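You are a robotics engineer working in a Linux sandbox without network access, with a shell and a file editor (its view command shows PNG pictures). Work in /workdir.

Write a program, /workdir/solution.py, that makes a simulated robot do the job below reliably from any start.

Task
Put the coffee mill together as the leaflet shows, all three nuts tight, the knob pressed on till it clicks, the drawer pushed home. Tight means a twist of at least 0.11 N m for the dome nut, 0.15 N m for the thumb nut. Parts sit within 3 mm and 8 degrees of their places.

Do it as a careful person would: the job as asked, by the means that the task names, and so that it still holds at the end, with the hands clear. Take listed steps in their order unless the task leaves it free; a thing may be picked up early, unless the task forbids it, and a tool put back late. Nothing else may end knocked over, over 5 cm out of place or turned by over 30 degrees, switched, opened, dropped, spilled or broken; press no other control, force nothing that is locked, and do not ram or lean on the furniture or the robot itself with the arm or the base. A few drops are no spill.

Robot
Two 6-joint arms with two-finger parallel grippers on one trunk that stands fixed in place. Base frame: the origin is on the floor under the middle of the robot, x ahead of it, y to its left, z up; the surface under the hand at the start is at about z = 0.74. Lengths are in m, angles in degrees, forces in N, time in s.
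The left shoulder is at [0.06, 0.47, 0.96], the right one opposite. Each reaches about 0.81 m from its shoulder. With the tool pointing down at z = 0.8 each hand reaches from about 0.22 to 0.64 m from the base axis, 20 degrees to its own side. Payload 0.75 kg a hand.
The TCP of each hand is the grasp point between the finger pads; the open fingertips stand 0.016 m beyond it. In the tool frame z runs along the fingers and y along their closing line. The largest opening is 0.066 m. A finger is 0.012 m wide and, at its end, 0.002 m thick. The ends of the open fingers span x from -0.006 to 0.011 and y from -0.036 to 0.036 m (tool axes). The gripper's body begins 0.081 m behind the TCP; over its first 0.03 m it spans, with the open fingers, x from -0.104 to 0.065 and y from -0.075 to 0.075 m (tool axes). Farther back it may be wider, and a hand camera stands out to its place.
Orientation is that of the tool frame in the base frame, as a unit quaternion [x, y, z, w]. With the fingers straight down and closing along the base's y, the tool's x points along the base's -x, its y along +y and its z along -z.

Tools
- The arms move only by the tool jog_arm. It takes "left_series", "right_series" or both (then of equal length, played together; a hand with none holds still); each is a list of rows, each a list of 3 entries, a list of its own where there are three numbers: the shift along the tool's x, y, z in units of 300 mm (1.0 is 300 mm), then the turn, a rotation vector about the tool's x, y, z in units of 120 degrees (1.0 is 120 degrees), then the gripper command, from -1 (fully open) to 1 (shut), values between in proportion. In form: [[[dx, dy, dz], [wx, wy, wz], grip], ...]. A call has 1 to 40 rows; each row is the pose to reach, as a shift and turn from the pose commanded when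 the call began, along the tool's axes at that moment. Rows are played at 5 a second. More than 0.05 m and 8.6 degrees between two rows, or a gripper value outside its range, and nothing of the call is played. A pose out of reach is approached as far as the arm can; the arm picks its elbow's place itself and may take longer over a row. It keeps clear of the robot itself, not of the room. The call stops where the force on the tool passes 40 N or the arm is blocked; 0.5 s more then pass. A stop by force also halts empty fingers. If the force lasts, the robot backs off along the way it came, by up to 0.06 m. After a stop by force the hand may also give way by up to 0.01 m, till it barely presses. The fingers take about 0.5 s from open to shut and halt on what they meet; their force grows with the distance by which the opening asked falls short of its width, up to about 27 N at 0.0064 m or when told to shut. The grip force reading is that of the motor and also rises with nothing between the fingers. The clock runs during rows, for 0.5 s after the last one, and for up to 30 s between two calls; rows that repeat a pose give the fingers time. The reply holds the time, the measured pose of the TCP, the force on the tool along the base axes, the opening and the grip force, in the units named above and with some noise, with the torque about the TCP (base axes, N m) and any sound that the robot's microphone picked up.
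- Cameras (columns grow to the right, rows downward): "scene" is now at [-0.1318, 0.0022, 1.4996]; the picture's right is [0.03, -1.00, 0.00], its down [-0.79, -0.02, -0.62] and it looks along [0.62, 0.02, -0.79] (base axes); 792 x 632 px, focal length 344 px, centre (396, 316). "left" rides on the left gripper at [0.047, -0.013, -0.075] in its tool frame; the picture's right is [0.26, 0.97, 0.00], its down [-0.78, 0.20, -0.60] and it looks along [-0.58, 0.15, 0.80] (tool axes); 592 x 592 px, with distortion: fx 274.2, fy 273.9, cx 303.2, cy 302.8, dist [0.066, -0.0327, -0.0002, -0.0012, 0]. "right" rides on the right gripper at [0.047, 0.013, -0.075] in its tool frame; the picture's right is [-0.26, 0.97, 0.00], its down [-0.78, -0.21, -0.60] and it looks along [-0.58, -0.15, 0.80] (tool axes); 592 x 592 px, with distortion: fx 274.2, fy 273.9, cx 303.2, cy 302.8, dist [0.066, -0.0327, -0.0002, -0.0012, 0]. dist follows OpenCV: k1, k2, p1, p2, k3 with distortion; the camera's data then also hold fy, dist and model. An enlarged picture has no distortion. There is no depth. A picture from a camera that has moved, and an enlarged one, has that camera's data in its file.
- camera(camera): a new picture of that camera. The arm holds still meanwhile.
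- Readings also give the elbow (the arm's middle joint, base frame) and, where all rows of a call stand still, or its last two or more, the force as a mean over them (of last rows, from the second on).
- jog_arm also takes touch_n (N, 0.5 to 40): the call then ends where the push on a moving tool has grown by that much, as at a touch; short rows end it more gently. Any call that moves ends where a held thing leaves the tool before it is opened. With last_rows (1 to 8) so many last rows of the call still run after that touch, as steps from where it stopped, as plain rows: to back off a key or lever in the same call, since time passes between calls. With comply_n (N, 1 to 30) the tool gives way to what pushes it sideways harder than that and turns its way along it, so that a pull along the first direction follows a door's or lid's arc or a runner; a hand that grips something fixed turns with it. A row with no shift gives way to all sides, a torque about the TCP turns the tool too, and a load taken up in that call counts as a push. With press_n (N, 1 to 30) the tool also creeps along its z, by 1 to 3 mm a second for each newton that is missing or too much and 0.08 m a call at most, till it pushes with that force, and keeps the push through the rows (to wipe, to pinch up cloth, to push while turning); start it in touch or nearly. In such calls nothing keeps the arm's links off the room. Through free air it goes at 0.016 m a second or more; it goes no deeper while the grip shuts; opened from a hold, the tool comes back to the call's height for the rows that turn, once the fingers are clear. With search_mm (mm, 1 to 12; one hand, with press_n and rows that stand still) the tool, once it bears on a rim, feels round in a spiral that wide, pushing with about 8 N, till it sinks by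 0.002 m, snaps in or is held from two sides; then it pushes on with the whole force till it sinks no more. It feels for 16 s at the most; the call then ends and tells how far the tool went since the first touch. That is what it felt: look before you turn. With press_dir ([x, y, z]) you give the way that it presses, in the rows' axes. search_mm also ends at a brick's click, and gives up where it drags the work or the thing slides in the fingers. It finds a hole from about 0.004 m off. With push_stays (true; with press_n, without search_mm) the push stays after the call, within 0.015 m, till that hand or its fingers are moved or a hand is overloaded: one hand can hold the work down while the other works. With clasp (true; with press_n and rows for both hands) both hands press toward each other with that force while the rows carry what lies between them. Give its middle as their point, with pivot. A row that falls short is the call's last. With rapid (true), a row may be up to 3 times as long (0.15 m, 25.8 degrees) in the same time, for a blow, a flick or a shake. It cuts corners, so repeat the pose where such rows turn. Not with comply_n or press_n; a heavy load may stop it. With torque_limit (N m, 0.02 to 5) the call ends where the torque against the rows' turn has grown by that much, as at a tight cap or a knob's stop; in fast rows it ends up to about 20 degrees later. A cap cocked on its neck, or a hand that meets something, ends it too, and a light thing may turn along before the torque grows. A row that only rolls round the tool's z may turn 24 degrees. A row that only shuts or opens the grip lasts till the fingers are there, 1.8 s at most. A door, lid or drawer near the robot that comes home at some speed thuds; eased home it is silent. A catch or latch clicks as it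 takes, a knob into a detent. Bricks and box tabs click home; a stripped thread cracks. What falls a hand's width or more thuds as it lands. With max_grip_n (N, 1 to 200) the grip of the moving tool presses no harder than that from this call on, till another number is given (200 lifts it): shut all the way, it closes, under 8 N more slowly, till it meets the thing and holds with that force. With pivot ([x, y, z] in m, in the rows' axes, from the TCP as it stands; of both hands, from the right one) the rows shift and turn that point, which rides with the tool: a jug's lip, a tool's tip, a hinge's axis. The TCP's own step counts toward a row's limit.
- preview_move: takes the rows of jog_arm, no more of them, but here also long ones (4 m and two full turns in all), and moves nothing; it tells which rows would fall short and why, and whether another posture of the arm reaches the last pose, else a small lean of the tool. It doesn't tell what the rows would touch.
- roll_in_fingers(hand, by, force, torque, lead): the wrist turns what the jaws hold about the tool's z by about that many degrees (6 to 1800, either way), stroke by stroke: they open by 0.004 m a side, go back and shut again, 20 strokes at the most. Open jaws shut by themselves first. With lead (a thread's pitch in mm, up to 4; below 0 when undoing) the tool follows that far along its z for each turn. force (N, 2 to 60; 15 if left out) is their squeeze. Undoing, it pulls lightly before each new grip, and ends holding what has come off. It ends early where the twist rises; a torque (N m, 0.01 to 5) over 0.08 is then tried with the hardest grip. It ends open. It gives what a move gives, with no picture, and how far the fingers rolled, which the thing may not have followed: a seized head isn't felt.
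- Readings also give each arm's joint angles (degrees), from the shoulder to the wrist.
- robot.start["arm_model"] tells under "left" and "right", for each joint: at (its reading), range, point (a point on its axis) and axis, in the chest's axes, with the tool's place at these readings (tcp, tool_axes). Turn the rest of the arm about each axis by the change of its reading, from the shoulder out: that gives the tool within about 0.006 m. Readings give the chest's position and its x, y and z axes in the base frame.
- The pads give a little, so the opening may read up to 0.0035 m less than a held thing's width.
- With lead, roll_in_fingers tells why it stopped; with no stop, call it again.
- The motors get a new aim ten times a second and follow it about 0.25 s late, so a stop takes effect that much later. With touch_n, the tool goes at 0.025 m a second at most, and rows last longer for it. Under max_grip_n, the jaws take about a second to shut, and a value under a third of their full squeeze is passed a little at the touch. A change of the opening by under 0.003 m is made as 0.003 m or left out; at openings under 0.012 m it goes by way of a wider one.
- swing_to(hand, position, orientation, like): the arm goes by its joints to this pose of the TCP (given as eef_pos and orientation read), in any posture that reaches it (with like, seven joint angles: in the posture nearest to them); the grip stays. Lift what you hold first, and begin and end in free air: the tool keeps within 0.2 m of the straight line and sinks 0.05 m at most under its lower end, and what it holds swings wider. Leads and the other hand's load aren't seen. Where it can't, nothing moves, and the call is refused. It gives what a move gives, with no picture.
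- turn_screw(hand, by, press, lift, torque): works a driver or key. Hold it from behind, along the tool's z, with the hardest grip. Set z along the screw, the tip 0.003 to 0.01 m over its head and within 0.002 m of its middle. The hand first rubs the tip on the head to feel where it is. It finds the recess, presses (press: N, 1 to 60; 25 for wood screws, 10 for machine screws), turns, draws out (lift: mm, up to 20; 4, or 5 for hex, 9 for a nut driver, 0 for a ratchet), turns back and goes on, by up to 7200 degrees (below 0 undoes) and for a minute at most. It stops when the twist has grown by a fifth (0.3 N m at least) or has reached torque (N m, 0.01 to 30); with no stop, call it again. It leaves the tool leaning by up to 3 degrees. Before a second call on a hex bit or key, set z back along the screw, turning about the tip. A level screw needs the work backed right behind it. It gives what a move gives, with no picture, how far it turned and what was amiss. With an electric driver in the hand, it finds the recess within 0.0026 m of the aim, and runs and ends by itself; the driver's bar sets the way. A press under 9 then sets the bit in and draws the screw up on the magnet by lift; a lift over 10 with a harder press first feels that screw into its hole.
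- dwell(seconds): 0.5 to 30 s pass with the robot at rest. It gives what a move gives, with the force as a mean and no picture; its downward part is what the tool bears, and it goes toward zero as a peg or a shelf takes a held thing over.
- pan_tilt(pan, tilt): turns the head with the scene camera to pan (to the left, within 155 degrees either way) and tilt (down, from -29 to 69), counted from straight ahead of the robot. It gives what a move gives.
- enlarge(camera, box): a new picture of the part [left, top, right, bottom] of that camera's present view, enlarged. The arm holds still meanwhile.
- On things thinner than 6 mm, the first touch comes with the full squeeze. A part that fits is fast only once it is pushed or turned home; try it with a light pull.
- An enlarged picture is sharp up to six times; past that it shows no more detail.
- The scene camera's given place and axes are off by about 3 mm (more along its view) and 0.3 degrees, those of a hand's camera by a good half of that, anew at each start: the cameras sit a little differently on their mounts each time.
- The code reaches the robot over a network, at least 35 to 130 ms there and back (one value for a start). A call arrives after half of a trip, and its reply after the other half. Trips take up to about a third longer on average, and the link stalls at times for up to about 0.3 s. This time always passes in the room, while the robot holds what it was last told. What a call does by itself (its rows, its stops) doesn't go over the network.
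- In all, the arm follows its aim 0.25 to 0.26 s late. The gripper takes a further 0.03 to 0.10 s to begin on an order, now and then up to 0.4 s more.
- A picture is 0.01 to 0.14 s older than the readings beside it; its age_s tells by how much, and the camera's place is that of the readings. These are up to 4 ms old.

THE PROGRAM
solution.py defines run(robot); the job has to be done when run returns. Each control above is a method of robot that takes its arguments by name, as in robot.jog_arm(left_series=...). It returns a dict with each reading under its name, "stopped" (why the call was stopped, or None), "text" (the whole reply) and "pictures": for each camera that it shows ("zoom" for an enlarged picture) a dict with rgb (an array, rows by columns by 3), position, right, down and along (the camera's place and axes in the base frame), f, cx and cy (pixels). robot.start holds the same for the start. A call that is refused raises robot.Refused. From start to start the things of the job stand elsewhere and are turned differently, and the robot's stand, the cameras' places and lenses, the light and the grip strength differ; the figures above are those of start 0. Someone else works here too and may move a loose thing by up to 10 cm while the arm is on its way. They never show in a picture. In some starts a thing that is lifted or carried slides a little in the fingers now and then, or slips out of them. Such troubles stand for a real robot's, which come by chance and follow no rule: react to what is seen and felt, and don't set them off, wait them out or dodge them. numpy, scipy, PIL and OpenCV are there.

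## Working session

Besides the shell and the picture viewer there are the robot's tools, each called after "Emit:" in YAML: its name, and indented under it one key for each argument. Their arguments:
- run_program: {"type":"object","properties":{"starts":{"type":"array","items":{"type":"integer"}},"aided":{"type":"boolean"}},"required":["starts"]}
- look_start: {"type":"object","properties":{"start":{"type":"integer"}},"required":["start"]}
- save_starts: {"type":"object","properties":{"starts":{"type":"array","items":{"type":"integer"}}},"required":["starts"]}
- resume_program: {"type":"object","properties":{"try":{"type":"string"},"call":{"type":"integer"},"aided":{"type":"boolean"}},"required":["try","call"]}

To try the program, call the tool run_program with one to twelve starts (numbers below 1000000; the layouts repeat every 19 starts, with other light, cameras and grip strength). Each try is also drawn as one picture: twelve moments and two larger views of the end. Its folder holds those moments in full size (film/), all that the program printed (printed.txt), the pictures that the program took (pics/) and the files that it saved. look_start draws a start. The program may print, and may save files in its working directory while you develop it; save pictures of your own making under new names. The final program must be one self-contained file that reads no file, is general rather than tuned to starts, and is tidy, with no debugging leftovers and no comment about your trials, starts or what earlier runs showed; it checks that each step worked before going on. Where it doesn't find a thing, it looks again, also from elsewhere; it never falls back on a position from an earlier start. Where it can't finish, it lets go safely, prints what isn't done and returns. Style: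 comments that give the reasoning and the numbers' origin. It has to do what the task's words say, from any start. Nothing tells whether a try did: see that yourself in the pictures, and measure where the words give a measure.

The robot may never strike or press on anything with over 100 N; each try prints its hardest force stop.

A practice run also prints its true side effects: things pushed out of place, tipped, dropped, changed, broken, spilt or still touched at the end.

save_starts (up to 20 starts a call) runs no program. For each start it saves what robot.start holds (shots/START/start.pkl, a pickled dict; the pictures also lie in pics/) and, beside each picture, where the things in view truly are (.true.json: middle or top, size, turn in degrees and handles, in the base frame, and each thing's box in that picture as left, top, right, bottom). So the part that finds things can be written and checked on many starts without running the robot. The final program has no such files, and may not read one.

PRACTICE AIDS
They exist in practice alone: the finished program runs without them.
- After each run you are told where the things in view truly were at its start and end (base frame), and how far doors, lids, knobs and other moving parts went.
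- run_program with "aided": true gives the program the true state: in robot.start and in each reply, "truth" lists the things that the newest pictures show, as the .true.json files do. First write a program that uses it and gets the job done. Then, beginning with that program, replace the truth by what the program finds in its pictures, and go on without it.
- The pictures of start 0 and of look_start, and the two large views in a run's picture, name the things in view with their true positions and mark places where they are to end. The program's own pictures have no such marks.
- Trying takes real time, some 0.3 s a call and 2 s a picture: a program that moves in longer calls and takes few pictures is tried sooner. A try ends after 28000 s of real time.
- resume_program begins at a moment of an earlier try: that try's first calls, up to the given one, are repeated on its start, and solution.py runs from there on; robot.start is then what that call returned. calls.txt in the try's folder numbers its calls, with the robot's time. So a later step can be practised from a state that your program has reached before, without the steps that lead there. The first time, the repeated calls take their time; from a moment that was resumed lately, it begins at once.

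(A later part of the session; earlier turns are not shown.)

```bash
cd /workdir; cat src/e_arm.py
```

```text
# ---------------------------------------------------------------- arms

class Linkage:
    """Kinematics of one arm: waist, shoulder, elbow and a ball wrist (roll, pitch, roll)."""

    JOINTS = [0, 1, 3, 4, 5, 6]  # the third of the seven readings is a dummy

    def __init__(self, model, chest):
        at = np.array(model["at"]) * DEG
        points = np.array(model["point"]) + chest
        self.shoulder = points[1]
        self.upper = norm(points[3] - points[1])
        self.fore = norm(points[5] - points[3])
        self.hand = norm(np.array(model["tcp"]) + chest - points[5])
        # The upper arm is cranked forward by this angle.
        self.crank = np.arctan2(norm((points[3] - points[1])[:2]), (points[3] - points[1])[2]) - at[1]
        # The left arm counts its turning joints the other way round.
        way = np.sign(model["axis"][0][2])
        self.signs = np.array([way, 1, 1, way, 1, way])
        self.limits = np.array(model["range"])[self.JOINTS].T * DEG

    def frames(self, q):
        """Poses of the forearm, from the elbow along z, and of the tool."""
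        q = q * self.signs
        waist = rot((0, 0, q[0]))
        elbow = self.shoulder + waist @ rot((0, q[1] + self.crank, 0))[:, 2] * self.upper
        fore = waist @ rot((0, q[1] + q[2], 0))
        tool = fore @ rot((0, 0, q[3])) @ rot((0, q[4], 0)) @ rot((0, 0, q[5]))
        return pose(fore, elbow), pose(tool, elbow + fore[:, 2] * self.fore + tool[:, 2] * self.hand)

    def forward(self, q):
        return self.frames(q)[1]

    def inverse(self, tools):
        """Joint angles for any array of tool poses, elbow up and forearm least rolled; NaN out of reach."""
        x, y, z = np.moveaxis(tools[..., :3, 3] - tools[..., :3, 2] * self.hand - self.shoulder, -1, 0)
        span = np.sqrt(x * x + y * y + z * z)
        span = np.where((span > 0.1) & (span < self.upper + self.fore), span, np.nan)
        lift = np.arccos((self.upper ** 2 + span ** 2 - self.fore ** 2) / (2 * self.upper * span))
        elbow = np.arccos((span ** 2 - self.upper ** 2 - self.fore ** 2) / (2 * self.upper * self.fore)) + self.crank
        waist, shoulder = np.arctan2(y, x), np.arctan2(np.hypot(x, y), z) - lift - self.crank
        rest = about(1, -shoulder - elbow) @ about(2, -waist) @ tools[..., :3, :3]
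        roll = wrap(np.arctan2(rest[..., 1, 2], rest[..., 0, 2]), np.pi)
        rest = about(2, -roll) @ rest
        pitch, turn = np.arctan2(rest[..., 0, 2], rest[..., 2, 2]), np.arctan2(rest[..., 1, 0], rest[..., 1, 1])
        return np.stack([waist, shoulder, elbow, roll, pitch, turn], -1) * self.signs

    def margin(self, q):
        """How far the posture is from the joints' ends, a stretched elbow and a straight wrist. Near a
        straight wrist the robot may choose the posture with the forearm turned over."""
        ends = np.minimum(q - self.limits[0], self.limits[1] - q).min(-1) - DEG
        return np.min([ends, q[..., 2] - self.crank - 6 * DEG, q[..., 4] - 12 * DEG, 85 * DEG - abs(q[..., 3])], 0)


class Arm:
    """One arm. pose and posture are the true ones, as far as the calibration knows them."""

    ROW_SHIFT, ROW_TURN = 0.045, 8 * DEG  # just under the robot's limits for one row
    OPEN = 0.066
    SHOULDER = np.array([0, -1, 0, 0, 0, 0])  # the change of posture that raises the whole arm
    # How far the command has to lead each joint before it follows, backward and forward
    # (measured by stepping each joint). The shoulder also sags under the arm's weight.
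    STICKING = np.array([[-0.12, -2.0, -0.6, -0.15, -0.3, -0.15], [0.12, -0.35, 0.05, 0.1, 0.1, 0.15]]) * DEG
    FIRM = 8  # N; in a free descent the joints' friction alone reads as 4 to 7 N
    WOUND_UP = 0.022  # the waist and the wrist are soft: this far ahead, the command pushes with about 11 N
    parent = None

    def __init__(self, robot, side):
        start = robot.start
        self.robot, self.side = robot, side
        self.links = Linkage(start["arm_model"][side], np.array(start["chest position"]))
        self.zero = np.zeros(6)  # true joint angles less the read ones
        self.heard = ""  # the sounds that the replies have told of
        self.note(start)
        self.command, self.opening = self.read.copy(), self.OPEN
        self.lens = Picture(start["pictures"][side])
        self.given_mount = inv(self.read) @ self.lens.given
        self.mount = self.fit_mount(self.lens)

    def fit_mount(self, picture):
        """The camera's true place on the hand, from the fingers' edges. It is given about 2 mm off."""
        spread = np.array([2 * MM] * 3 + [0.17 * DEG] * 3)
        sights = [Sight(picture, FINGER, lambda x, at=at: inv(nudged(self.given_mount, x)) @ at, solid=False)
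                  for _, at in self.pieces(np.eye(4), self.gap)[:2]]
        return nudged(self.given_mount, refine(sights, search(sights, np.zeros(6), np.diag(spread)), spread)[0])

    def note(self, reply):
        side = self.side
        self.joints = np.array(reply[side + "_joint angles"])[Linkage.JOINTS] * DEG
        self.gap, self.force = reply[side + "_finger_gap"], np.array(reply[side + "_wrist_force"])
        self.torque = np.array(reply[side + "_torque"])
        self.heard += "".join(line for line in reply["text"].splitlines() if "heard" in line)
        self.settle(pose(Rotation.from_quat(reply[side + "_orientation"]).as_matrix(), reply[side + "_eef_pos"]))

    def settle(self, read):
        self.read = read
        self.pose = self.local = self.corrected(read, self.joints, self.zero)
        # The pose is given more finely than the joint angles.
        exact, rough = self.links.inverse(self.pose), self.joints + self.zero
        self.posture = exact if np.abs(exact - rough).max() < DEG else rough

    def corrected(self, read, joints, zero):
        return self.links.forward(joints + zero) @ inv(self.links.forward(joints)) @ read

    @staticmethod
    def pieces(tool, gap):
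        """The fingers and the hand, as (shape, pose)."""
        return [(FINGER, tool @ np.diag([1, side, 1, 1]) @ shift(y=gap / 2)) for side in (1, -1)] + [(HAND, tool)]

    def body(self, q, gap):
        """The same with the forearm, in a posture."""
        forearm, tool = self.links.frames(q)
        return self.pieces(tool, gap) + [(FOREARM, forearm)]

    def strain(self, tools):
        """How awkward each tool pose is; infinite out of reach. The arm errs most along the line from
        its shoulder, the more the farther it is stretched, so the jaws had best close across that line."""
        q = self.links.inverse(tools) - self.zero
        bend, margin = q[..., 2] - self.links.crank, self.links.margin(q)
        strain = (np.maximum(50 * DEG - bend, 0) / (25 * DEG)) ** 2 + (q[..., 3] / (50 * DEG)) ** 2 \
            + (np.maximum(35 * DEG - q[..., 4], 0) / (20 * DEG)) ** 2 + (q[..., 5] / (110 * DEG)) ** 2
        return np.where(margin > DEG, strain + (np.maximum(10 * DEG - margin, 0) / (4 * DEG)) ** 2, np.inf)

    def reach(self, tool):
        q = self.links.inverse(tool)
        if not self.links.margin(q - self.zero) > 0:
            raise Trouble(f"the {self.side} hand cannot reach there")
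        return q

    # -------- moves

    def jog(self, commands, openings, **options):
        """Play commanded poses, each with its opening of the jaws. Tells whether all were played."""
        moves = [inv(self.command) @ command for command in commands]
        rows = [[(m[:3, 3] / 0.3).round(7).tolist(), (rotvec(m) / (120 * DEG)).round(7).tolist(),
                 float(np.clip(1 - 2 * opening / self.OPEN, -1, 1))] for m, opening in zip(moves, openings)]
        reply = self.robot.jog_arm(**{self.side + "_series": rows}, **options)
        self.note(reply)
        self.command, self.opening = commands[-1], openings[-1]
        self.twist, self.stopped = -self.torque @ self.pose[:3, 2], reply["stopped"] or ""
        if self.stopped or "out of reach" in reply["text"]:
            self.hold()
            return False
        return True

    def play(self, commands, **options):
        """The same for any number of poses, with rows added where a step is too long."""
        poses = []
        for goal in commands:
            last = poses[-1] if poses else self.command
            step = offset(last, goal)
            poses += between(last, goal, int(max(norm(step[:3]) / self.ROW_SHIFT, norm(step[3:]) / self.ROW_TURN)) + 1)
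        return all(self.jog(poses[first:first + 40], [self.opening] * 40, **options) for first in range(0, len(poses), 40))

    def press(self, way, force, **options):
        """Push along way with a force for a moment, then ease off."""
        self.jog([self.command] * 6, [self.opening] * 6, press_n=force, press_dir=(way @ self.command[:3, :3]).tolist(), **options)
        self.hold()

    def aim(self, command):
        """A short step to a commanded pose. It scatters by 0.1 mm where a jogged row scatters by 0.4 mm."""
        self.command = command
        try:
            reply = self.robot.swing_to(
                hand=self.side, position=command[:3, 3].tolist(), like=np.insert(self.links.inverse(command) / DEG, 2, 0).tolist(),
                orientation=Rotation.from_matrix(command[:3, :3]).as_quat().tolist())
        except self.robot.Refused as refusal:
            raise Trouble(f"the {self.side} arm refuses a step ({refusal})") from None
        self.note(reply)
        return not reply["stopped"]

    def at_ease(self, q):
        """The command under which the arm stays in a posture and presses on nothing."""
        return self.links.forward(q - self.zero + self.STICKING.mean(0))

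    def hold(self):
        """Rest where the arm is. This also makes the command known again after a stop."""
        self.aim(self.at_ease(self.posture))

    def follow(self, postures, speed=0.2):
        """Pass through the postures, setting off and arriving gently: the soft joints would swing."""
        postures = np.array([self.posture, *postures])
        poses = [self.links.forward(q) for q in postures]
        steps = [offset(a, b) for a, b in zip(poses, poses[1:])]
        # A turn of one radian takes as long as 0.28 m of way.
        length = np.r_[0, np.cumsum([max(norm(s[:3]), 0.28 * norm(s[3:]), 1e-6) for s in steps])]
        rows = int(length[-1] / speed * 5) + 4
        pace = np.minimum(np.minimum(np.arange(rows) + 0.5, rows - np.arange(rows) - 0.5), 3.5)
        marks = np.r_[0, np.cumsum(pace)] / pace.sum() * length[-1]
        path = np.array([np.interp(marks, length, joint) for joint in postures.T]).T
        change = np.diff(path, axis=0)
        share = np.minimum(np.abs(change) / np.abs(change).max(1, keepdims=True).clip(1e-9) * 5, 1)
        lead = np.where(change > 0, self.STICKING[1], self.STICKING[0]) * share
        if not self.play([self.links.forward(q) for q in path[1:] + lead - self.zero]):
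            raise Trouble(f"the {self.side} arm was stopped on its way")

    def line(self, goal, speed=0.1):
        """Go straight to a tool pose, or as far toward it as the arm reaches."""
        postures = self.links.inverse(np.array(between(self.pose, goal, 12)))
        self.follow(postures[np.cumprod(self.links.margin(postures - self.zero) > 0) > 0], speed)

    def rise(self, height):
        self.line(shift(z=height) @ self.pose)

    def set_opening(self, opening):
        self.opening = min(opening, self.OPEN)
        self.play([self.command])

    def push(self, way):
        """How far the command is ahead of the tool along way: friction, and what the tool presses on."""
        return (self.command[:3, 3] - self.read[:3, 3]) @ way

    def miss(self, goal, point):
        """What is missing for a point of the tool to be where it is at the goal."""
        return carry(goal, point) - carry(self.pose, point)

    def step(self, move, turn, point, swing):
        """A short step of a point of the tool. A joint that turns back first sticks. The shoulder sticks
        for up to 2 degrees, so it waits instead, and the wrist makes up for it by a slight tilt. With swing,
        the elbow waits as well. The waist sticks for 0.1 degrees either way, which is added."""
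        here, changes = self.links.forward(self.posture), self.posture + 1e-4 * np.eye(6)
        rates = np.array([offset(here @ shift(*point), self.links.forward(q) @ shift(*point)) for q in changes]).T / 1e-4
        # 0.1 mm off the place counts as much as 0.5 degrees of tilt.
        weights = np.repeat([1 / (0.1 * MM), 1 / (0.5 * DEG)], 3)
        rates, wanted = rates * weights[:, None], np.r_[move, turn] * weights
        change = np.linalg.solve(rates, wanted)
        if swing or change[1] < 0 and move[2] < -0.5 * MM:
            change = np.linalg.lstsq(rates * [1, 0, not swing, 1, 1, 1], wanted, rcond=None)[0]
        command, way = self.links.inverse(self.command), np.sign(change[0])
        slack = max(0.08 * DEG - way * (command - self.links.inverse(self.read))[0], 0)
        change[0] += way * slack * min(abs(change[0]) / (0.03 * DEG), 1)
        return self.aim(self.links.forward(command + change))

    def creep(self, goal, point=PAD, way=-UP, fine=18 * MM, pace=2 * MM, gain=0.5, exact=np.inf, swing=False):
        """Bring a point of the tool to its place at the goal along way, and tell how far short it stopped.

        The arm is only exact while it keeps going one way in even steps, so the last, fine part of the
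        way goes at that pace. Each step mends a share (gain) of the sideways miss. On the last 3 mm the
        steps shorten while that miss is more than exact. On a level way the shoulder and the elbow stick
        for 6 mm and more; swing does without them, for a way across the line from the shoulder."""
        lefts, lead = [], self.links.inverse(self.command) - self.links.inverse(self.read)
        if way[2] < -0.5 and lead[1] < -1.1 * DEG:
            # The shoulder would stick till its command has come round.
            self.aim(self.links.forward(self.links.inverse(self.command) + self.SHOULDER * (lead[1] + 0.7 * DEG)))
        for _ in range(80):
            miss = self.miss(goal, point)
            left = miss @ way
            across, turn = miss - left * way, offset(self.pose, goal)[3:]
            print('   creep', (miss / MM).round(1), (offset(self.pose, goal)[3:] / DEG).round(1), 'lead', (self.command[:3, 3] - self.read[:3, 3]) / MM, 'f', self.force)  # dev
            waiting = left < 3 * MM and norm(across) > exact and left > -MM
            if left < 0.4 * pace and not waiting:
                break
            lefts.append((left, self.push(way)))
            # Something is in the way when the command runs ahead while the tool stands still.
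            stalled = any(old - left < 1.2 * MM and lefts[-1][1] - push > 2.5 * MM for old, push in lefts[-5:])
            if stalled and (self.push(way) > self.WOUND_UP if swing else self.force @ -way > self.FIRM):
                break
            if left > fine + 6 * MM and not swing:
                move = way * min(left - fine, 18 * MM) + 0.9 * across
                pivot = self.command[:3, 3] + self.pose[:3, :3] @ point
                moved = self.play(between(self.command, nudged(self.command, np.r_[move, 0.8 * turn], pivot), 2))
            else:
                moved = self.step(way * (0.6 * MM if waiting else pace) + gain * across, 0.8 * gain * turn, point, swing)
            if not moved:
                self.hold()
                break
        return self.miss(goal, point) @ way
```

```bash
cd /workdir; cat src/f_bench.py
```

```text
# ---------------------------------------------------------------- what the robot knows

class Thing:
    """A thing on the table, in a hand or in the mill. local is its pose in its parent's frame."""

    def __init__(self, kind, local=None):
        self.kind, self.local, self.parent = kind, local, None

    @property
    def pose(self):
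        return self.local if self.parent is None else self.parent.pose @ self.local

    @property
    def piece(self):
        return self.kind.shape, self.pose

    @property
    def corners(self):
        return carry(self.pose, self.kind.shape.corners)

    def attach(self, parent):
        self.local = self.pose if parent is None else inv(parent.pose) @ self.pose
        self.parent = parent

    def rides_on(self, other):
        return self is other or self.parent is other or isinstance(self.parent, Thing) and self.parent.rides_on(other)


class Doubt:
    """How far a thing may be from where it is believed: shifts in mm and turns in degrees about
    the pivot, all in its parent's frame."""

    def __init__(self, thing, shifts, turns, pivot=None):
        self.thing, self.pivot = thing, pivot
        six = np.r_[np.ones(3) * shifts * MM, np.ones(3) * turns * DEG]
        self.axes, self.spread = np.eye(6)[six > 0], six[six > 0]

    def local(self, x):
        return nudged(self.thing.local, x @ self.axes, self.pivot)


class Bench:
    """The things and the arms: measures them, and moves the arms clear of them."""

    # The robot's own platform overhangs the table, and a wall stands close on its right.
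    PLATFORM_X, PLATFORM_Z, WALL_Y = 0.185, 0.83, -0.6

    def __init__(self, robot):
        self.robot = robot
        self.arms = [Arm(robot, side) for side in ("left", "right")]
        self.things = []
        self.scene_error = np.eye(4)  # takes the scene camera's places to the hands'
        self.facing = 0.0  # the evidence that the drawer's opening is on the side where it is believed to be

    def the(self, kind):
        return next(thing for thing in self.things if thing.kind is kind)

    def tell(self, reply):
        for arm in self.arms:
            arm.note(reply)

    @property
    def placed(self):
        return [thing for thing in self.things if thing.local is not None]

    def other(self, arm):
        return self.arms[arm is self.arms[0]]

    # -------- measuring

    def snap(self, arm, points=None):
        """A picture by the hand camera, enlarged round the points if there are any."""
        if points is None:
            picture = Picture(self.robot.camera(camera=arm.side)["pictures"][arm.side])
        else:
            pixels = arm.lens.pixels(carry(inv(arm.pose @ arm.mount), points))
            # Enlarging by more than six shows no more detail.
            size = int(np.clip(np.ptp(pixels, axis=0).max() + 16, arm.lens.size[0] / 6, arm.lens.size[0]))
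            corner = np.clip((pixels.min(0) + pixels.max(0) - size) / 2, 0, arm.lens.size - size).astype(int)
            box = [*corner.tolist(), *(corner + size).tolist()]
            picture = Picture(self.robot.enlarge(camera=arm.side, box=box)["pictures"]["zoom"])
        arm.settle(picture.given @ inv(arm.given_mount))
        other = self.other(arm)
        picture.pose, picture.fingers = arm.pose @ arm.mount, arm.pieces(arm.pose, arm.gap)[:2] + other.pieces(other.pose, other.gap)
        return picture

    def measure(self, pictures, doubts):
        """Fit the doubted things, with all that rides on them, to the pictures. Tells for each of them
        what share of its edges was found."""
        ends = np.cumsum([len(doubt.spread) for doubt in doubts])
        slots = {doubt.thing: (doubt, slice(end - len(doubt.spread), end)) for doubt, end in zip(doubts, ends)}
        spread = np.concatenate([doubt.spread for doubt in doubts])

        def where(thing, x):
            local = slots[thing][0].local(x[slots[thing][1]]) if thing in slots else thing.local
            return local if thing.parent is None else where(thing.parent, x) @ local

        sights = {thing: [] for thing in self.placed if any(thing.rides_on(root) for root in slots)}
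        for picture in pictures:
            back = inv(picture.pose)
            places = {thing: lambda x, thing=thing, back=back: back @ where(thing, x) for thing in self.placed}
            hands = [(shape, lambda x, at=back @ at: at, 0.3 * MM) for shape, at in picture.fingers]
            for thing, own in sights.items():
                screens = [(t.kind.shape, place, 0.4 * MM) for t, place in places.items() if t is not thing]
                view = picture.coarse(thing.pose[:3, 3], thing.kind.shape.rough)
                own.append(Sight(view, thing.kind.shape, places[thing], screens + hands))
        x = np.zeros(len(spread))
        for root, (_, slot) in slots.items():
            riders = [sight for thing, own in sights.items() if thing.rides_on(root) for sight in own]
            x = search(riders, x, np.diag(spread)[slot])
        x, _ = refine(sum(sights.values(), []), x, spread)
        self.fitted(pictures, sights, x, slots)  # dev
        for thing, (doubt, slot) in slots.items():
            thing.local = doubt.local(x[slot])
        found = {thing: np.average([s.support for s in own], weights=[len(s.points) + 1e-6 for s in own])
                 for thing, own in sights.items()}
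        if found.get(self.the(CASE), 0) > 0.6:
            self.see_opening(pictures[0])
        return found

    def sight(self, picture, shape, at, but=(), solid=True):
        """The edges that a shape at a pose would show past the hands and all things but some."""
        back = inv(picture.pose)
        screens = [(other, lambda x, there=back @ there: there, -0.5 * MM) for other, there in self.obstacles(*but) + picture.fingers]
        sight = Sight(picture, shape, lambda x: back @ at, screens, solid)
        sight.sample(NONE)
        return sight

    def hidden(self, picture, shape, at):
        bare = Sight(picture, shape, lambda x: inv(picture.pose) @ at)
        bare.sample(NONE)
        return len(self.sight(picture, shape, at).points) < 0.7 * len(bare.points) + 1

    def see_opening(self, picture):
        """The case's two long walls differ only by the opening. Weigh what the picture shows of them."""
        for sign, turn in ((1, 0), (-1, np.pi)):
            sight = self.sight(picture, OPENING, self.the(CASE).pose @ spin(z=turn), solid=False)
            self.facing += sign * len(sight.points) * (sight.likeness(NONE, 2)[0] - 0.35)
            if len(sight.points): print('  opening', sign, len(sight.points), sight.likeness(NONE, 2)[0].round(2), round(self.facing))  # dev

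    def face_case(self):
        """Turn the case's frame about if the opening has shown up on the other side."""
        case = self.the(CASE)
        if self.facing < 0:
            self.facing, case.local = -self.facing, case.local @ spin(z=np.pi)
            for thing in self.things:
                if thing.parent is case:
                    thing.local = spin(z=np.pi) @ thing.local

    def evidence(self, picture, shape, places, but):
        """How much a picture speaks for a shape at each of the poses; 0 where it would be hidden."""
        sights = [self.sight(picture, shape, at, [but]) for at in places]
        moves = np.array(list(product((-3, 0, 3), repeat=2)))
        return np.array([len(sight.points) * (sight.likeness(NONE, 2, moves).max() - 0.3) for sight in sights])

    # -------- keeping clear

    def obstacles(self, *but):
        return [thing.piece for thing in self.placed if not any(thing.rides_on(other) for other in but)]

    def clearance(self, arm, q, gap, obstacles, enough):
        """Room round an arm with its load: to the table, and to everything else."""
        pieces = arm.body(q, gap)
        pieces += [(thing.kind.shape, arm.links.forward(q) @ thing.local) for thing in self.things if thing.parent is arm]
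        x, y, z = np.vstack([carry(at, shape.corners) for shape, at in pieces]).T
        room = min(np.maximum(x - self.PLATFORM_X, z - self.PLATFORM_Z).min(), y.min() - self.WALL_Y, enough)
        return z.min() - TABLE, gap_between(pieces, obstacles, room)

    def travel(self, arm, tool, alone=True):
        """Take an arm to a tool pose by its joints, raised as far as it takes to pass over everything.
        It always ends by lowering, which leaves the shoulder ready for a descent."""
        other = self.other(arm)
        if alone:
            self.park(other)
        first, last = arm.posture, arm.reach(tool)
        obstacles = self.obstacles(arm) + other.body(other.posture, other.gap)

        def room(q):
            return min(self.clearance(arm, q, max(arm.gap, arm.opening), obstacles, 0.03))

        def leg(a, b, wanted):
            """The postures between a and b, 3 degrees apart in the main joints, if they all have that room."""
            path = np.linspace(a, b, int(np.abs((b - a) * [1, 1, 1, 0.5, 0.5, 0.25]).max() / DEG / 3) + 2)
            return list(path) if all(room(q) > wanted for q in path[1:]) else None

        def lifts(q, wanted, least):
            """Ways up from a posture: straight where the arm reaches that, and by the shoulder alone."""
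            tops = [(rise, top) for rise in (0, 0.03, 0.07, 0.12, 0.18)[least:] for top in (
                arm.links.inverse(shift(z=rise) @ arm.links.forward(q)), q + arm.SHOULDER * rise / 0.42)[:1 + (rise > 0)]]
            ways = [(rise, leg(q, top, wanted)) for rise, top in tops if arm.links.margin(top - arm.zero) > 0 or not rise]
            return [(rise, way) for rise, way in ways if way]

        # On the way across, the arm may be up to 20 mm off its path.
        ends = room(first) - 0.004, room(last) - 0.004
        for wanted in (0.025, 0.012, min(0.006, *ends)):
            ways = product(lifts(first, min(wanted, ends[0]), 0), lifts(last, min(wanted, ends[1]), 1))
            for (_, up), (_, down) in sorted(ways, key=lambda way: (way[0][0] + way[1][0]) * (1 if wanted > 0.01 else -1)):
                across = leg(up[-1], down[-1], wanted)
                if across:
                    return arm.follow(up[1:] + across[1:-1] + down[::-1])
        raise Trouble(f"no free way for the {arm.side} arm")

    def retreat(self, arm, least=0.02):
        """Go straight up till the hand and its load are well clear of everything."""
        obstacles = self.obstacles(arm)
        for height in np.arange(least, 0.17, 0.01):
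            q = arm.links.inverse(shift(z=height) @ arm.pose)
            if np.isnan(q).any() or min(self.clearance(arm, q, arm.OPEN, obstacles, 0.02)) >= 0.02:
                break
        arm.rise(height)

    @staticmethod
    def withdraw(arm):
        """Draw the fingers back along their length."""
        arm.line(arm.pose @ shift(z=-0.05), 0.06)

    @staticmethod
    def parking(arm):
        """High up beside the work, where the hand hides nothing from the scene camera."""
        return standing(0.4, 0.43 * np.sign(arm.links.shoulder[1]), TABLE + 0.31) @ spin(y=np.pi)

    def parked(self, arm):
        return norm(offset(arm.pose, self.parking(arm)) * [1, 1, 1, 0.1, 0.1, 0.1]) < 0.05

    def park(self, arm):
        if not self.parked(arm):
            self.travel(arm, self.parking(arm), alone=False)

    def viewpoint(self, arm, point, distance, turn=0.0, tilt=20 * DEG):
        """A tool pose that points at point from a distance, or a little more if there is no room, with
        its azimuth about turn off the line from the shoulder and about that tilt. None if there is none."""
        way = point - arm.links.shoulder
        wishes = sorted(product(np.arange(-90, 91, 15) * DEG, np.arange(-20, 61, 10) * DEG),
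                        key=lambda w: 0.5 * (w[0] - turn) ** 2 + (w[1] - tilt) ** 2)
        obstacles = self.obstacles(arm)
        for more, (azimuth, lean) in product((0, 0.03, 0.06), wishes):
            tool = standing(*point, np.arctan2(way[1], way[0]) + azimuth) @ spin(y=np.pi - lean) @ shift(z=-distance - more)
            if arm.strain(tool) < 2.5 and min(self.clearance(arm, arm.reach(tool), arm.OPEN, obstacles, 0.04)) > 0.03:
                return tool
        return None

    # -------- calibration

    def calibrate(self):
        """The joints read up to a few degrees wrong, by the same amount throughout. Each hand looks at
        the case from three sides; the offsets are those that make all views agree that it stands
        level on the table, near where the scene camera saw it."""
        case = self.the(CASE)
        seen, views = case.local, []
        for arm in self.arms:
            count = 0
            for turn, tilt in ((0, 25), (45, 15), (-45, 30), (0, 10), (20, 40)):
                tool = self.viewpoint(arm, carry(case.local, [0, 0, 0.08]), 0.15, turn * DEG, tilt * DEG)
                if count == 3 or tool is None:
                    break
                self.travel(arm, tool)
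                picture, before = self.snap(arm), case.local
                wrist = carry(arm.pose, [0, 0, -arm.links.hand])
                doubt = Doubt(case, 4, 1.0, carry(before, [0, 0, 0.08])) if count else Doubt(case, 6, 3, wrist)
                support = self.measure([picture], [doubt])[case]
                found, case.local = inv(arm.pose) @ case.local, before
                if support > 0.6:
                    count += 1
                    views.append((arm, arm.read, arm.joints, found))
                    case.local = self.solve_offsets(views, seen)
            if count < 2:
                raise Trouble(f"the {arm.side} camera does not make out the case")
        self.scene_error = shift(*offset(seen, case.local)[:2])
        for thing in self.placed:
            if thing is not case:
                thing.local = self.scene_error @ thing.local

    def solve_offsets(self, views, seen):
        def case_at(x):
            return nudged(seen, np.r_[x[12:14], 0, 0, 0, x[14]])

        def errors(x):
            zeros = dict(zip(self.arms, x[:12].reshape(2, 6)))
            misses = [offset(case_at(x), arm.corrected(read, joints, zeros[arm]) @ found)
                      for arm, read, joints, found in views]
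            # A view is good to about 1 mm and 0.35 degrees.
            return np.r_[x / spread, np.ravel(np.array(misses) / ([MM] * 3 + [0.35 * DEG] * 3))]

        spread = np.r_[np.tile([0.5, 0.5, 0.5, 3, 3, 3], 2) * DEG, 7 * MM, 7 * MM, DEG]
        result = least_squares(errors, np.zeros(15), x_scale=spread, loss="soft_l1", f_scale=2)
        print('calib', (result.x[:12] / DEG).round(2), (result.x[12:14] / MM).round(1), result.fun[15:].reshape(-1, 6)[-1].round(1))  # dev
        for arm, zero in zip(self.arms, result.x[:12].reshape(2, 6)):
            arm.zero = zero
            arm.settle(arm.read)
        return case_at(result.x)
```

```bash
cd /workdir; cat src/g_survey.py src/i_spot.py
```

```text
# ---------------------------------------------------------------- finding things

class Survey:
    """Finds the table, and on it the things whose place is not known."""

    # Large things come first: what they cover is then no longer mistaken for a small thing.
    ROUNDS = ((LEAFLET,), (CASE,), (HOPPER, BLOCK), (DRAWER, KNOB, RING, CRANK),
              (COLLAR, DOME_NUT, SPRING, BUSH, THUMB_NUT, THUMB_NUT), (CONE,))

    def __init__(self, bench):
        self.bench, self.edges, self.refuted = bench, None, []
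        bench.things = [Thing(kind) for kinds in self.ROUNDS for kind in kinds]

    def on_table(self, points, margin):
        """Which of the points are over the table, by at least margin."""
        return (points[..., :2] @ self.edges[:, :2].T + self.edges[:, 2] < -margin).all(-1)

    def scene(self):
        """The table as the scene camera sees it, pieced together from four times enlarged tiles."""
        robot = self.bench.robot
        whole = Picture(robot.camera(camera="scene")["pictures"]["scene"])
        pixels = whole.pixels(carry(inv(whole.pose), list(product((0.18, 0.8), (-0.6, 0.7), (TABLE, TABLE + 0.1)))))
        low, high, tile = np.maximum(pixels.min(0), 0), np.minimum(pixels.max(0), whole.size), whole.size // 4
        count = np.ceil((high - low) / tile).astype(int)
        first = np.clip((low + high - count * tile) // 2, 0, whole.size - count * tile).astype(int)
        tiles = []
        for row, column in np.ndindex(*count[::-1]):
            (left, top), (right, bottom) = first + tile * (column, row), first + tile * (column + 1, row + 1)
            part = robot.enlarge(camera="scene", box=[int(n) for n in (left, top, right, bottom)])["pictures"]["zoom"]
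            # Each tile is exposed by itself, so its brighter half is matched to the whole picture.
            small = cv2.resize(part["rgb"], tuple(tile), interpolation=cv2.INTER_AREA) + 1.0
            gains = (whole.rgb[top:bottom, left:right] + 1.0) / small
            gain = np.median(gains[small.sum(2) >= np.median(small.sum(2))], 0)
            tiles.append({**part, "rgb": np.clip(part["rgb"] * gain, 0, 255).astype(np.uint8)})
        rows = [np.hstack([part["rgb"] for part in tiles[n:n + count[0]]]) for n in range(0, len(tiles), count[0])]
        return Picture({**tiles[0], "rgb": np.vstack(rows)})

    def find_table(self, picture):
        """The table's outline is the hull of the largest stretch of wood."""
        cell = 4 * MM
        wood = (picture.from_above(picture.colours()["wood"], TABLE, cell) > 0.5).astype(np.uint8)
        count, labels, stats, _ = cv2.connectedComponentsWithStats(cv2.morphologyEx(
            cv2.morphologyEx(wood, cv2.MORPH_CLOSE, np.ones((3, 3))), cv2.MORPH_OPEN, np.ones((7, 7))))
        if count < 2:
            raise Trouble("the table is not to be seen")
        self.edges = ConvexHull(np.argwhere(labels == 1 + stats[1:, cv2.CC_STAT_AREA].argmax()) * cell + FIELD[0]).equations

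    def spots(self, picture, mask, kind, height):
        """The few places where a kind's mark may be: peaks of its colour at that height."""
        cell = max(kind.patch / 6, 1.5 * MM)
        share = cv2.GaussianBlur(picture.from_above(mask, TABLE + height, cell), (0, 0), 0.7 * kind.patch / cell)
        peaks = (share > 0.06) & (share >= cv2.dilate(share, np.ones((9, 9))))
        places = (np.argwhere(peaks) * cell + FIELD[0])[np.argsort(-share[peaks])]
        places = [np.r_[place, TABLE + height] for place in places[self.on_table(places, 0.012)][:40]]
        return [place for n, place in enumerate(places) if all(norm(place - p) > kind.patch for p in places[:n])][:12 if kind is CONE else 6]

    @staticmethod
    def rough(picture, kind, rest, spot):
        """The best pose with the mark near spot, by trying all turns and shifts in a small picture."""
        shape = kind.shape
        part = picture.around(spot, shape.radius + norm(kind.mark - shape.middle), 70)
        back, rest = inv(part.pose), shift(*-carry(rest, kind.mark)) @ rest
        rates = np.array([part.pixels(carry(back, spot + step)) - part.pixels(carry(back, spot)) for step in np.eye(3)[:2] * MM])
        reach = (0.9 * kind.patch + 3 * MM) / MM
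        steps = np.array(list(product(np.linspace(-reach, reach, 15), repeat=2)))
        period = kind.period if lean_of(rest) < DEG or lean_of(rest) > 179 * DEG else 2 * np.pi
        found = []
        # The leaflet faces the robot.
        for yaw in np.arange(-150, -29, 5) * DEG if kind is LEAFLET else np.arange(0, max(period, DEG), 10 * DEG):
            at = standing(*spot, yaw) @ rest
            sight = Sight(part, shape, lambda x, at=at: back @ at)
            sight.sample(NONE, 90)
            scores = sight.likeness(NONE, 4, steps @ rates)
            found.append((scores.max(), shift(*steps[scores.argmax()] * MM) @ at))
        return max(found, key=lambda guess: guess[0])

    def fine(self, picture, kind, guess):
        """Fit a guess. Tells how well the edges then agree, and the pose."""
        middle = carry(guess, kind.shape.middle)
        part = picture.around(middle, kind.shape.radius, 150)
        back = inv(part.pose)
        doubt = Doubt(Thing(kind, guess), np.array([1, 1, 0]) * (1 + 0.04 * kind.shape.radius / MM), (0, 0, 4), middle)
        screens = [(shape, lambda x, at=back @ at: at, MM) for shape, at in self.bench.obstacles() + picture.fingers]
        sight, whole = (Sight(part, kind.shape, lambda x: back @ doubt.local(x), s) for s in (screens, []))
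        x = refine([sight], search([sight], np.zeros(3), np.diag(doubt.spread), 900), doubt.spread, (3, 2, 1.5))[0]
        sight.sample(x, 10 ** 4)
        whole.sample(x, 10 ** 4)
        # What is mostly hidden counts for less, and so does what leaves clear edges unexplained.
        shown = min(len(sight.points) / max(0.6 * len(whole.points), 1), 1)
        drawn = np.zeros(part.rgb.shape[:2], np.uint8)
        drawn[tuple(np.rint(part.pixels(carry(sight.place(x), sight.points))).astype(int).T[::-1])] = 1
        edges = part.edge_maps(0).max(0) ** 4 * cv2.dilate(part.covered([(kind.shape, doubt.local(x))]), np.ones((13, 13)))
        explained = (edges * cv2.dilate(drawn, np.ones((5, 5)))).sum() / (edges.sum() + 1e-6)
        return sight.likeness(x, 0)[0] * shown * (0.5 + 0.5 * explained), doubt.local(x)

    def find(self, picture, rounds=ROUNDS + ROUNDS[3:]):
        """Seek in a picture all things whose place is not known."""
        colours = picture.colours()
        for kinds in rounds:
            missing = [thing for thing in self.bench.things if thing.local is None and thing.kind in kinds]
            if not missing:
                continue
            free = cv2.dilate(picture.covered(self.bench.obstacles() + picture.fingers), np.ones((9, 9))) == 0
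            found = []
            for kind in {thing.kind for thing in missing}:
                guesses = [self.rough(picture, kind, rest, spot) for rest in kind.rests
                           for spot in self.spots(picture, colours[kind.colour] & free, kind, carry(rest, kind.mark)[2])]
                for _, guess in sorted(guesses, key=lambda guess: -guess[0])[:9]:
                    score, place = self.fine(picture, kind, guess)
                    # Parts mostly stand upright, and a place that a close look has refuted is less likely.
                    score -= 0.04 * (lean_of(place) > 30 * DEG and kind is not KNOB) + 0.1 * sum(
                        sort is kind and norm(offset(at, place)[:3]) < 0.015 for sort, at in self.refuted)
                    found.append((score, kind, place))
            for score, kind, place in sorted(found, key=lambda f: -f[0]):
                thing = next((thing for thing in missing if thing.kind is kind and thing.local is None), None)
                self.rated(score, kind, place, thing)  # dev
                middle = carry(place, [kind.shape.middle])
                taken = any(shape.distance(carry(inv(at), middle), 1) < 5 * MM for shape, at in self.bench.obstacles())
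                # True fits score 0.4 to 0.8, the leaflet with its print 0.33 or more; false ones stay under 0.3.
                if thing and not taken and score > (0.2 if kind is LEAFLET else 0.32):
                    thing.local = place

    @property
    def missing(self):
        return [thing for thing in self.bench.things if thing.local is None]

    def overview(self):
        """Forget where the loose things were, and find them anew with the scene camera."""
        bench, case = self.bench, self.bench.the(CASE)
        for arm in bench.arms:
            bench.park(arm)
        bench.tell(bench.robot.pan_tilt(pan=0, tilt=48))
        picture = self.scene()
        if self.edges is None:
            self.find_table(picture)
        loose = {thing: thing.local for thing in bench.placed if thing.parent is None and thing.kind.grips}
        riders = [thing for thing in bench.things if thing is not case and thing.rides_on(case)]
        bench.things = [thing for thing in bench.things if thing not in riders]
        for thing in loose:
            thing.local = None
        self.find(picture, self.ROUNDS[:2])
        bench.things += riders
        if case in loose:
            # The mill may hide much of the case, and it looks the same from both ends.
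            flips = [loose[case]] if case.local is None else [case.local, case.local @ spin(z=np.pi)]
            case.local = min(flips, key=lambda flip: abs(offset(flip, loose[case])[5]))
        if case.local is None:
            raise Trouble("the case is not to be seen")
        bench.see_opening(picture)
        self.find(picture)
        for thing in loose.keys() & set(self.missing):
            # What is merely hidden now still is where it was.
            if bench.hidden(picture, thing.kind.shape, loose[thing]):
                thing.local = loose[thing]
        for thing in bench.placed:
            if thing.parent is None and (thing not in loose or thing.local is not loose[thing]) and thing.kind.grips:
                thing.local = bench.scene_error @ thing.local

    def look_behind(self, points):
        """Seek what is still missing with the hand cameras, round each of the points."""
        bench = self.bench
        for point in points:
            for arm in sorted(bench.arms, key=lambda arm: norm(arm.links.shoulder - point)):
                tool = bench.viewpoint(arm, point, 0.2, tilt=5 * DEG) if any(t.kind.grips for t in self.missing) else None
                if tool is not None:
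                    bench.travel(arm, tool)
                    self.find(bench.snap(arm))

    def blind_spots(self):
        """Where the scene camera cannot look: behind the taller things, and at the foot of the platform."""
        eye = np.array(self.bench.robot.start["pictures"]["scene"]["position"])
        tops = [carry(thing.pose, thing.kind.shape.middle * [1, 1, 0]) + UP * height for thing in self.bench.placed
                for kind, height in ((CASE, 0.11), (HOPPER, 0.05), (DRAWER, 0.05)) if thing.kind is kind and thing.parent is None]
        return [eye + (top - eye) * (eye[2] - TABLE) / (eye[2] - top[2]) for top in tops] + [
            np.array([0.24, y, TABLE]) for y in (0.35, 0.1, -0.1, -0.35)]


# ---------------------------------------------------------------- the work spot

LEAD_IN = 0.035  # how far above the first touch a part is measured and lined up
# A thumb nut's fingers pass the hopper only within this turn of closing across the ear, camera outward.
THUMB_AZIMUTHS, THUMB_STROKE, DOME_STROKE = np.array([-6, 0, 6]) * DEG, 33 * DEG, 44 * DEG
DRAWER_HOME = shift(0, -0.062, 0.01)  # in the case's frame
DRAWER_DEPTH, DRAWER_LEFT, DRAWER_RUN_UP = 0.0865, 0.04, 0.022  # its box; what the push does of that; the way before the mouth
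DRAWER_GRIPS = grips((0, 24, 27), 56.6, (90,), (28, 34, 40))  # leaning back so as to clear the hopper; the camera faces the case
# The open fingertips on the drawer's front, each side of its knob, with the hand leaning away from the case.
DRAWER_PUSHES = grips((0, -7.4, 18), 20, (90,), (36, 42, 48), TIPS - (5 * MM, 0, 0))
KNOB_PRESSES = grips((0, 0, 34), 0, tilts=(0, 15), pad=TIPS)


def nut_tools(x, z, turns):
    """Upright tool poses at a place in the case's frame, with the camera outward and turned from there."""
    return np.array([standing(x, 0, z, turn + np.pi * (x > 0)) @ spin(y=np.pi) for turn in turns])


def least_effort(arm, cases, *stages):
    """For each pose of the case, the mean effort over the stages with the best of the tool poses that each lists."""
    return np.mean([Hands.effort(arm, cases[:, None] @ tools, LEAD_IN) for tools in stages], 0).min(1)


def drawer_slant(arm, cases):
    """The share of the drawer's way that runs away from an arm's shoulder, for any array of the case's poses.
    It is taken at the wrist, which is 0.19 m before the case's middle while the drawer goes in."""
    outward = (cases @ shift(y=-0.19))[..., :2, 3] - arm.links.shoulder[:2]
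    return (outward * cases[..., :2, 1]).sum(-1) / np.linalg.norm(outward, axis=-1)


def drawer_effort(arm, cases):
    """How hard an arm finds it to put the drawer in and push it home. That is done by a swing of the waist."""
    holds, pushes = (DRAWER_HOME @ np.array([grip.tool for grip in grips]) for grips in (DRAWER_GRIPS, DRAWER_PUSHES))
    return (least_effort(arm, cases, shift(y=-DRAWER_DEPTH - DRAWER_RUN_UP) @ holds, shift(y=-DRAWER_LEFT) @ holds)
            + least_effort(arm, cases, shift(y=-DRAWER_LEFT - 0.02) @ pushes, pushes) / 2 + (drawer_slant(arm, cases) / 0.18) ** 2)


def level(goal, p):
    """The pose p slid over the table to the place and yaw of goal."""
    return nudged(p, np.r_[goal[:2, 3] - p[:2, 3], 0, 0, 0, wrap(yaw_of(goal) - yaw_of(p))])


class WorkSpot:
    """The arms reach down only onto a small part of the table, so the case is brought there first."""

    def __init__(self, hands):
        self.hands, self.bench, self.survey = hands, hands.bench, hands.survey
        self.case = self.bench.the(CASE)

    def costs(self, spots):
        """How hard the job is with the case at each of the spots. The nuts need the hand upright;
        the other parts should be in reach of both hands."""
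        def strokes(x, z, turns, stroke):
            stages = [nut_tools(x, z, turns + way * stroke) for way in (-1, 0, 1)]
            return np.min([least_effort(arm, spots, *stages) for arm in arms], 0)

        arms = self.bench.arms
        costs = sum(strokes(x, 0.111, THUMB_AZIMUTHS, THUMB_STROKE) for x in (-0.07, 0.07))
        costs += strokes(0, 0.185, np.arange(0, 360, 30) * DEG, DOME_STROKE)
        # The opening had best face the hand that reaches the drawer: the finished mill hinders a handover.
        drawer = self.bench.the(DRAWER).local
        tools = (np.eye(4) if drawer is None else drawer) @ np.array([grip.tool for grip in DRAWER.grips])
        costs += np.min([drawer_effort(arm, spots) + min(Hands.effort(arm, tools, HOVER).min() / 3, 4) for arm in arms], 0)
        small = shift(z=0.176) @ np.array([grip.tool for grip in SPRING.grips])
        return costs + sum(np.minimum(least_effort(arm, spots, small), 3) for arm in arms)

    def runway_free(self, spot):
        """Whether the drawer can be lined up before the case without moving what is not the mill's."""
        drawer = spot @ DRAWER_HOME @ shift(y=-DRAWER_DEPTH - DRAWER_RUN_UP)
        fixed = [thing.piece for thing in self.bench.placed if not thing.kind.grips]
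        return gap_between([(DRAWER.shape, drawer), (HAND, drawer @ DRAWER_GRIPS[0].tool)], fixed, 0.015) >= 0.015

    def sweep(self, goal):
        """Poses of the case as it is slid, with some more for the 15 degrees that it lags in a turn."""
        lag = spin(z=np.clip(-offset(self.case.pose, goal)[5], -15 * DEG, 15 * DEG))
        return [(CASE.shape, p @ turn) for p in between(self.case.pose, goal, 6) for turn in (np.eye(4), lag)]

    def in_the_way(self, goal):
        sweep = self.sweep(goal)
        return [thing for thing in self.bench.placed if thing is not self.case and (
            gap_between([thing.piece], sweep[-2:-1], 0.03) < 0.03 or gap_between([thing.piece], sweep, 0.015) < 0.015)]

    @staticmethod
    def grown(spot, thing):
        """The tall parts that will be on the case at a spot by the time that a thing is needed."""
        count = 0 if thing.kind is CONE else 3 if thing.kind in (KNOB, DRAWER) else 2
        return [(kind.shape, spot @ shift(z=z)) for kind, z in ((CONE, 0.06), (HOPPER, 0.08), (CRANK, 0.152))[:count]]

    def make_room(self):
        """Move the parts away that no hand could get at once the mill has grown beside them."""
        for thing in self.bench.placed:
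            if thing.kind.grips and thing is not self.case and norm(offset(thing.pose, self.case.pose)[:2]) < 0.28:
                grown = self.grown(self.case.pose, thing)
                target = Target([thing.pose], grips=thing.kind.grips_at(thing.pose), shun=grown + [self.case.piece])
                if self.hands.plan(thing, None, target, 4, alone=True) is None and self.hands.plan(thing, None, target._replace(shun=()), 4, alone=True):
                    self.hands.set_aside(thing, shun=grown)

    def slide_plan(self, goal):
        """A grip with which one arm can slide the case all the way to goal, or None."""
        here = self.case.pose
        plan = self.hands.plan(self.case, here, Target([goal]), alone=True)
        if plan is not None:
            overshoot = spin(z=np.clip(offset(here, goal)[5], -20 * DEG, 20 * DEG))
            tools = np.array([here, *between(here, goal, 8), goal @ overshoot]) @ plan.grip.tool
            postures = plan.arm.links.inverse(tools)
            if np.isfinite(plan.arm.strain(tools)).all() and np.abs(np.diff(postures, axis=0)).max() < 90 * DEG:
                return plan
        return None

    def choose(self, slack):
        """How to slide the case next, and what is in the way; None if it stands within slack of the best."""
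        def on_table(spot, margin):
            return self.survey.on_table(carry(spot, CASE.shape.corners), margin).all()

        here = self.case.pose
        spots = [standing(x, y, TABLE, (end + yaw) * DEG) for x in np.arange(0.3, 0.43, 0.02) for y in np.arange(-0.15, 0.151, 0.03)
                 for end in (0, 180) for yaw in range(-45, 46, 15)]
        spots = np.array([spot for spot in spots if on_table(spot, 0.003) and self.runway_free(spot)])
        costs = self.costs(spots)
        if self.costs(here[None])[0] < costs.min() + slack and self.runway_free(here):
            return None
        costs += [3 * norm(step[:3]) + 0.4 * norm(step[3:]) for step in (offset(here, spot) for spot in spots)]
        # Where no arm can do it in one go, the case goes part of the way first.
        for share in ([1] * 6, [1, 1, 1, 0, 0, 0.5], [1, 1, 1, 0, 0, 0], [0.5] * 6):
            choices = []
            for index in np.argsort(costs)[:40]:
                if costs[index] > min([costs.min() + 2.5] + [cost for cost, *_ in choices]):
                    break
                goal = nudged(here, offset(here, spots[index]) * share)
                plan = self.slide_plan(goal)
                if plan is not None and on_table(goal, -0.015):
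                    blockers = self.in_the_way(goal)
                    if all(thing.kind.grips for thing in blockers):
                        choices.append((costs[index] + 0.7 * len(blockers), plan, blockers))
            if choices:
                return min(choices, key=lambda choice: choice[0])[1:]
        raise Trouble("no arm can move the case within reach")

    def place_case(self):
        """Slide the case to the work spot. It is too heavy to be lifted."""
        case = self.case
        for count in range(6):
            self.bench.face_case()
            choice = self.choose(1.5 + 0.7 * count)
            if choice is None:
                return self.make_room()
            plan, blockers = choice
            print('slide', plan.arm.side, plan.goal[:3, 3] / MM, yaw_of(plan.goal) / DEG, [t.kind.name for t in blockers])  # dev
            for thing in blockers:
                self.hands.set_aside(thing, self.sweep(plan.goal), self.grown(plan.goal, thing))
            self.hands.pick(case, plan)
            for _ in range(3):
                # The case turns less than the hand, so it is measured and the rest is made up.
                plan.arm.line(level(plan.goal, case.pose) @ inv(case.local), 0.06)
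                if self.bench.measure([self.bench.snap(plan.arm)], [Doubt(case, 2, (1, 1, 8), PAD)])[case] < 0.5:
                    raise Trouble("the case slipped from the jaws")
                if abs(offset(case.pose, plan.goal)[5]) < 4 * DEG:
                    break
            self.hands.release(case)
            case.local = standing(*case.local[:2, 3], TABLE, yaw_of(case.local))
            self.hands.close_look(plan.arm, case, 5)
        raise Trouble("the case does not get within reach")
```

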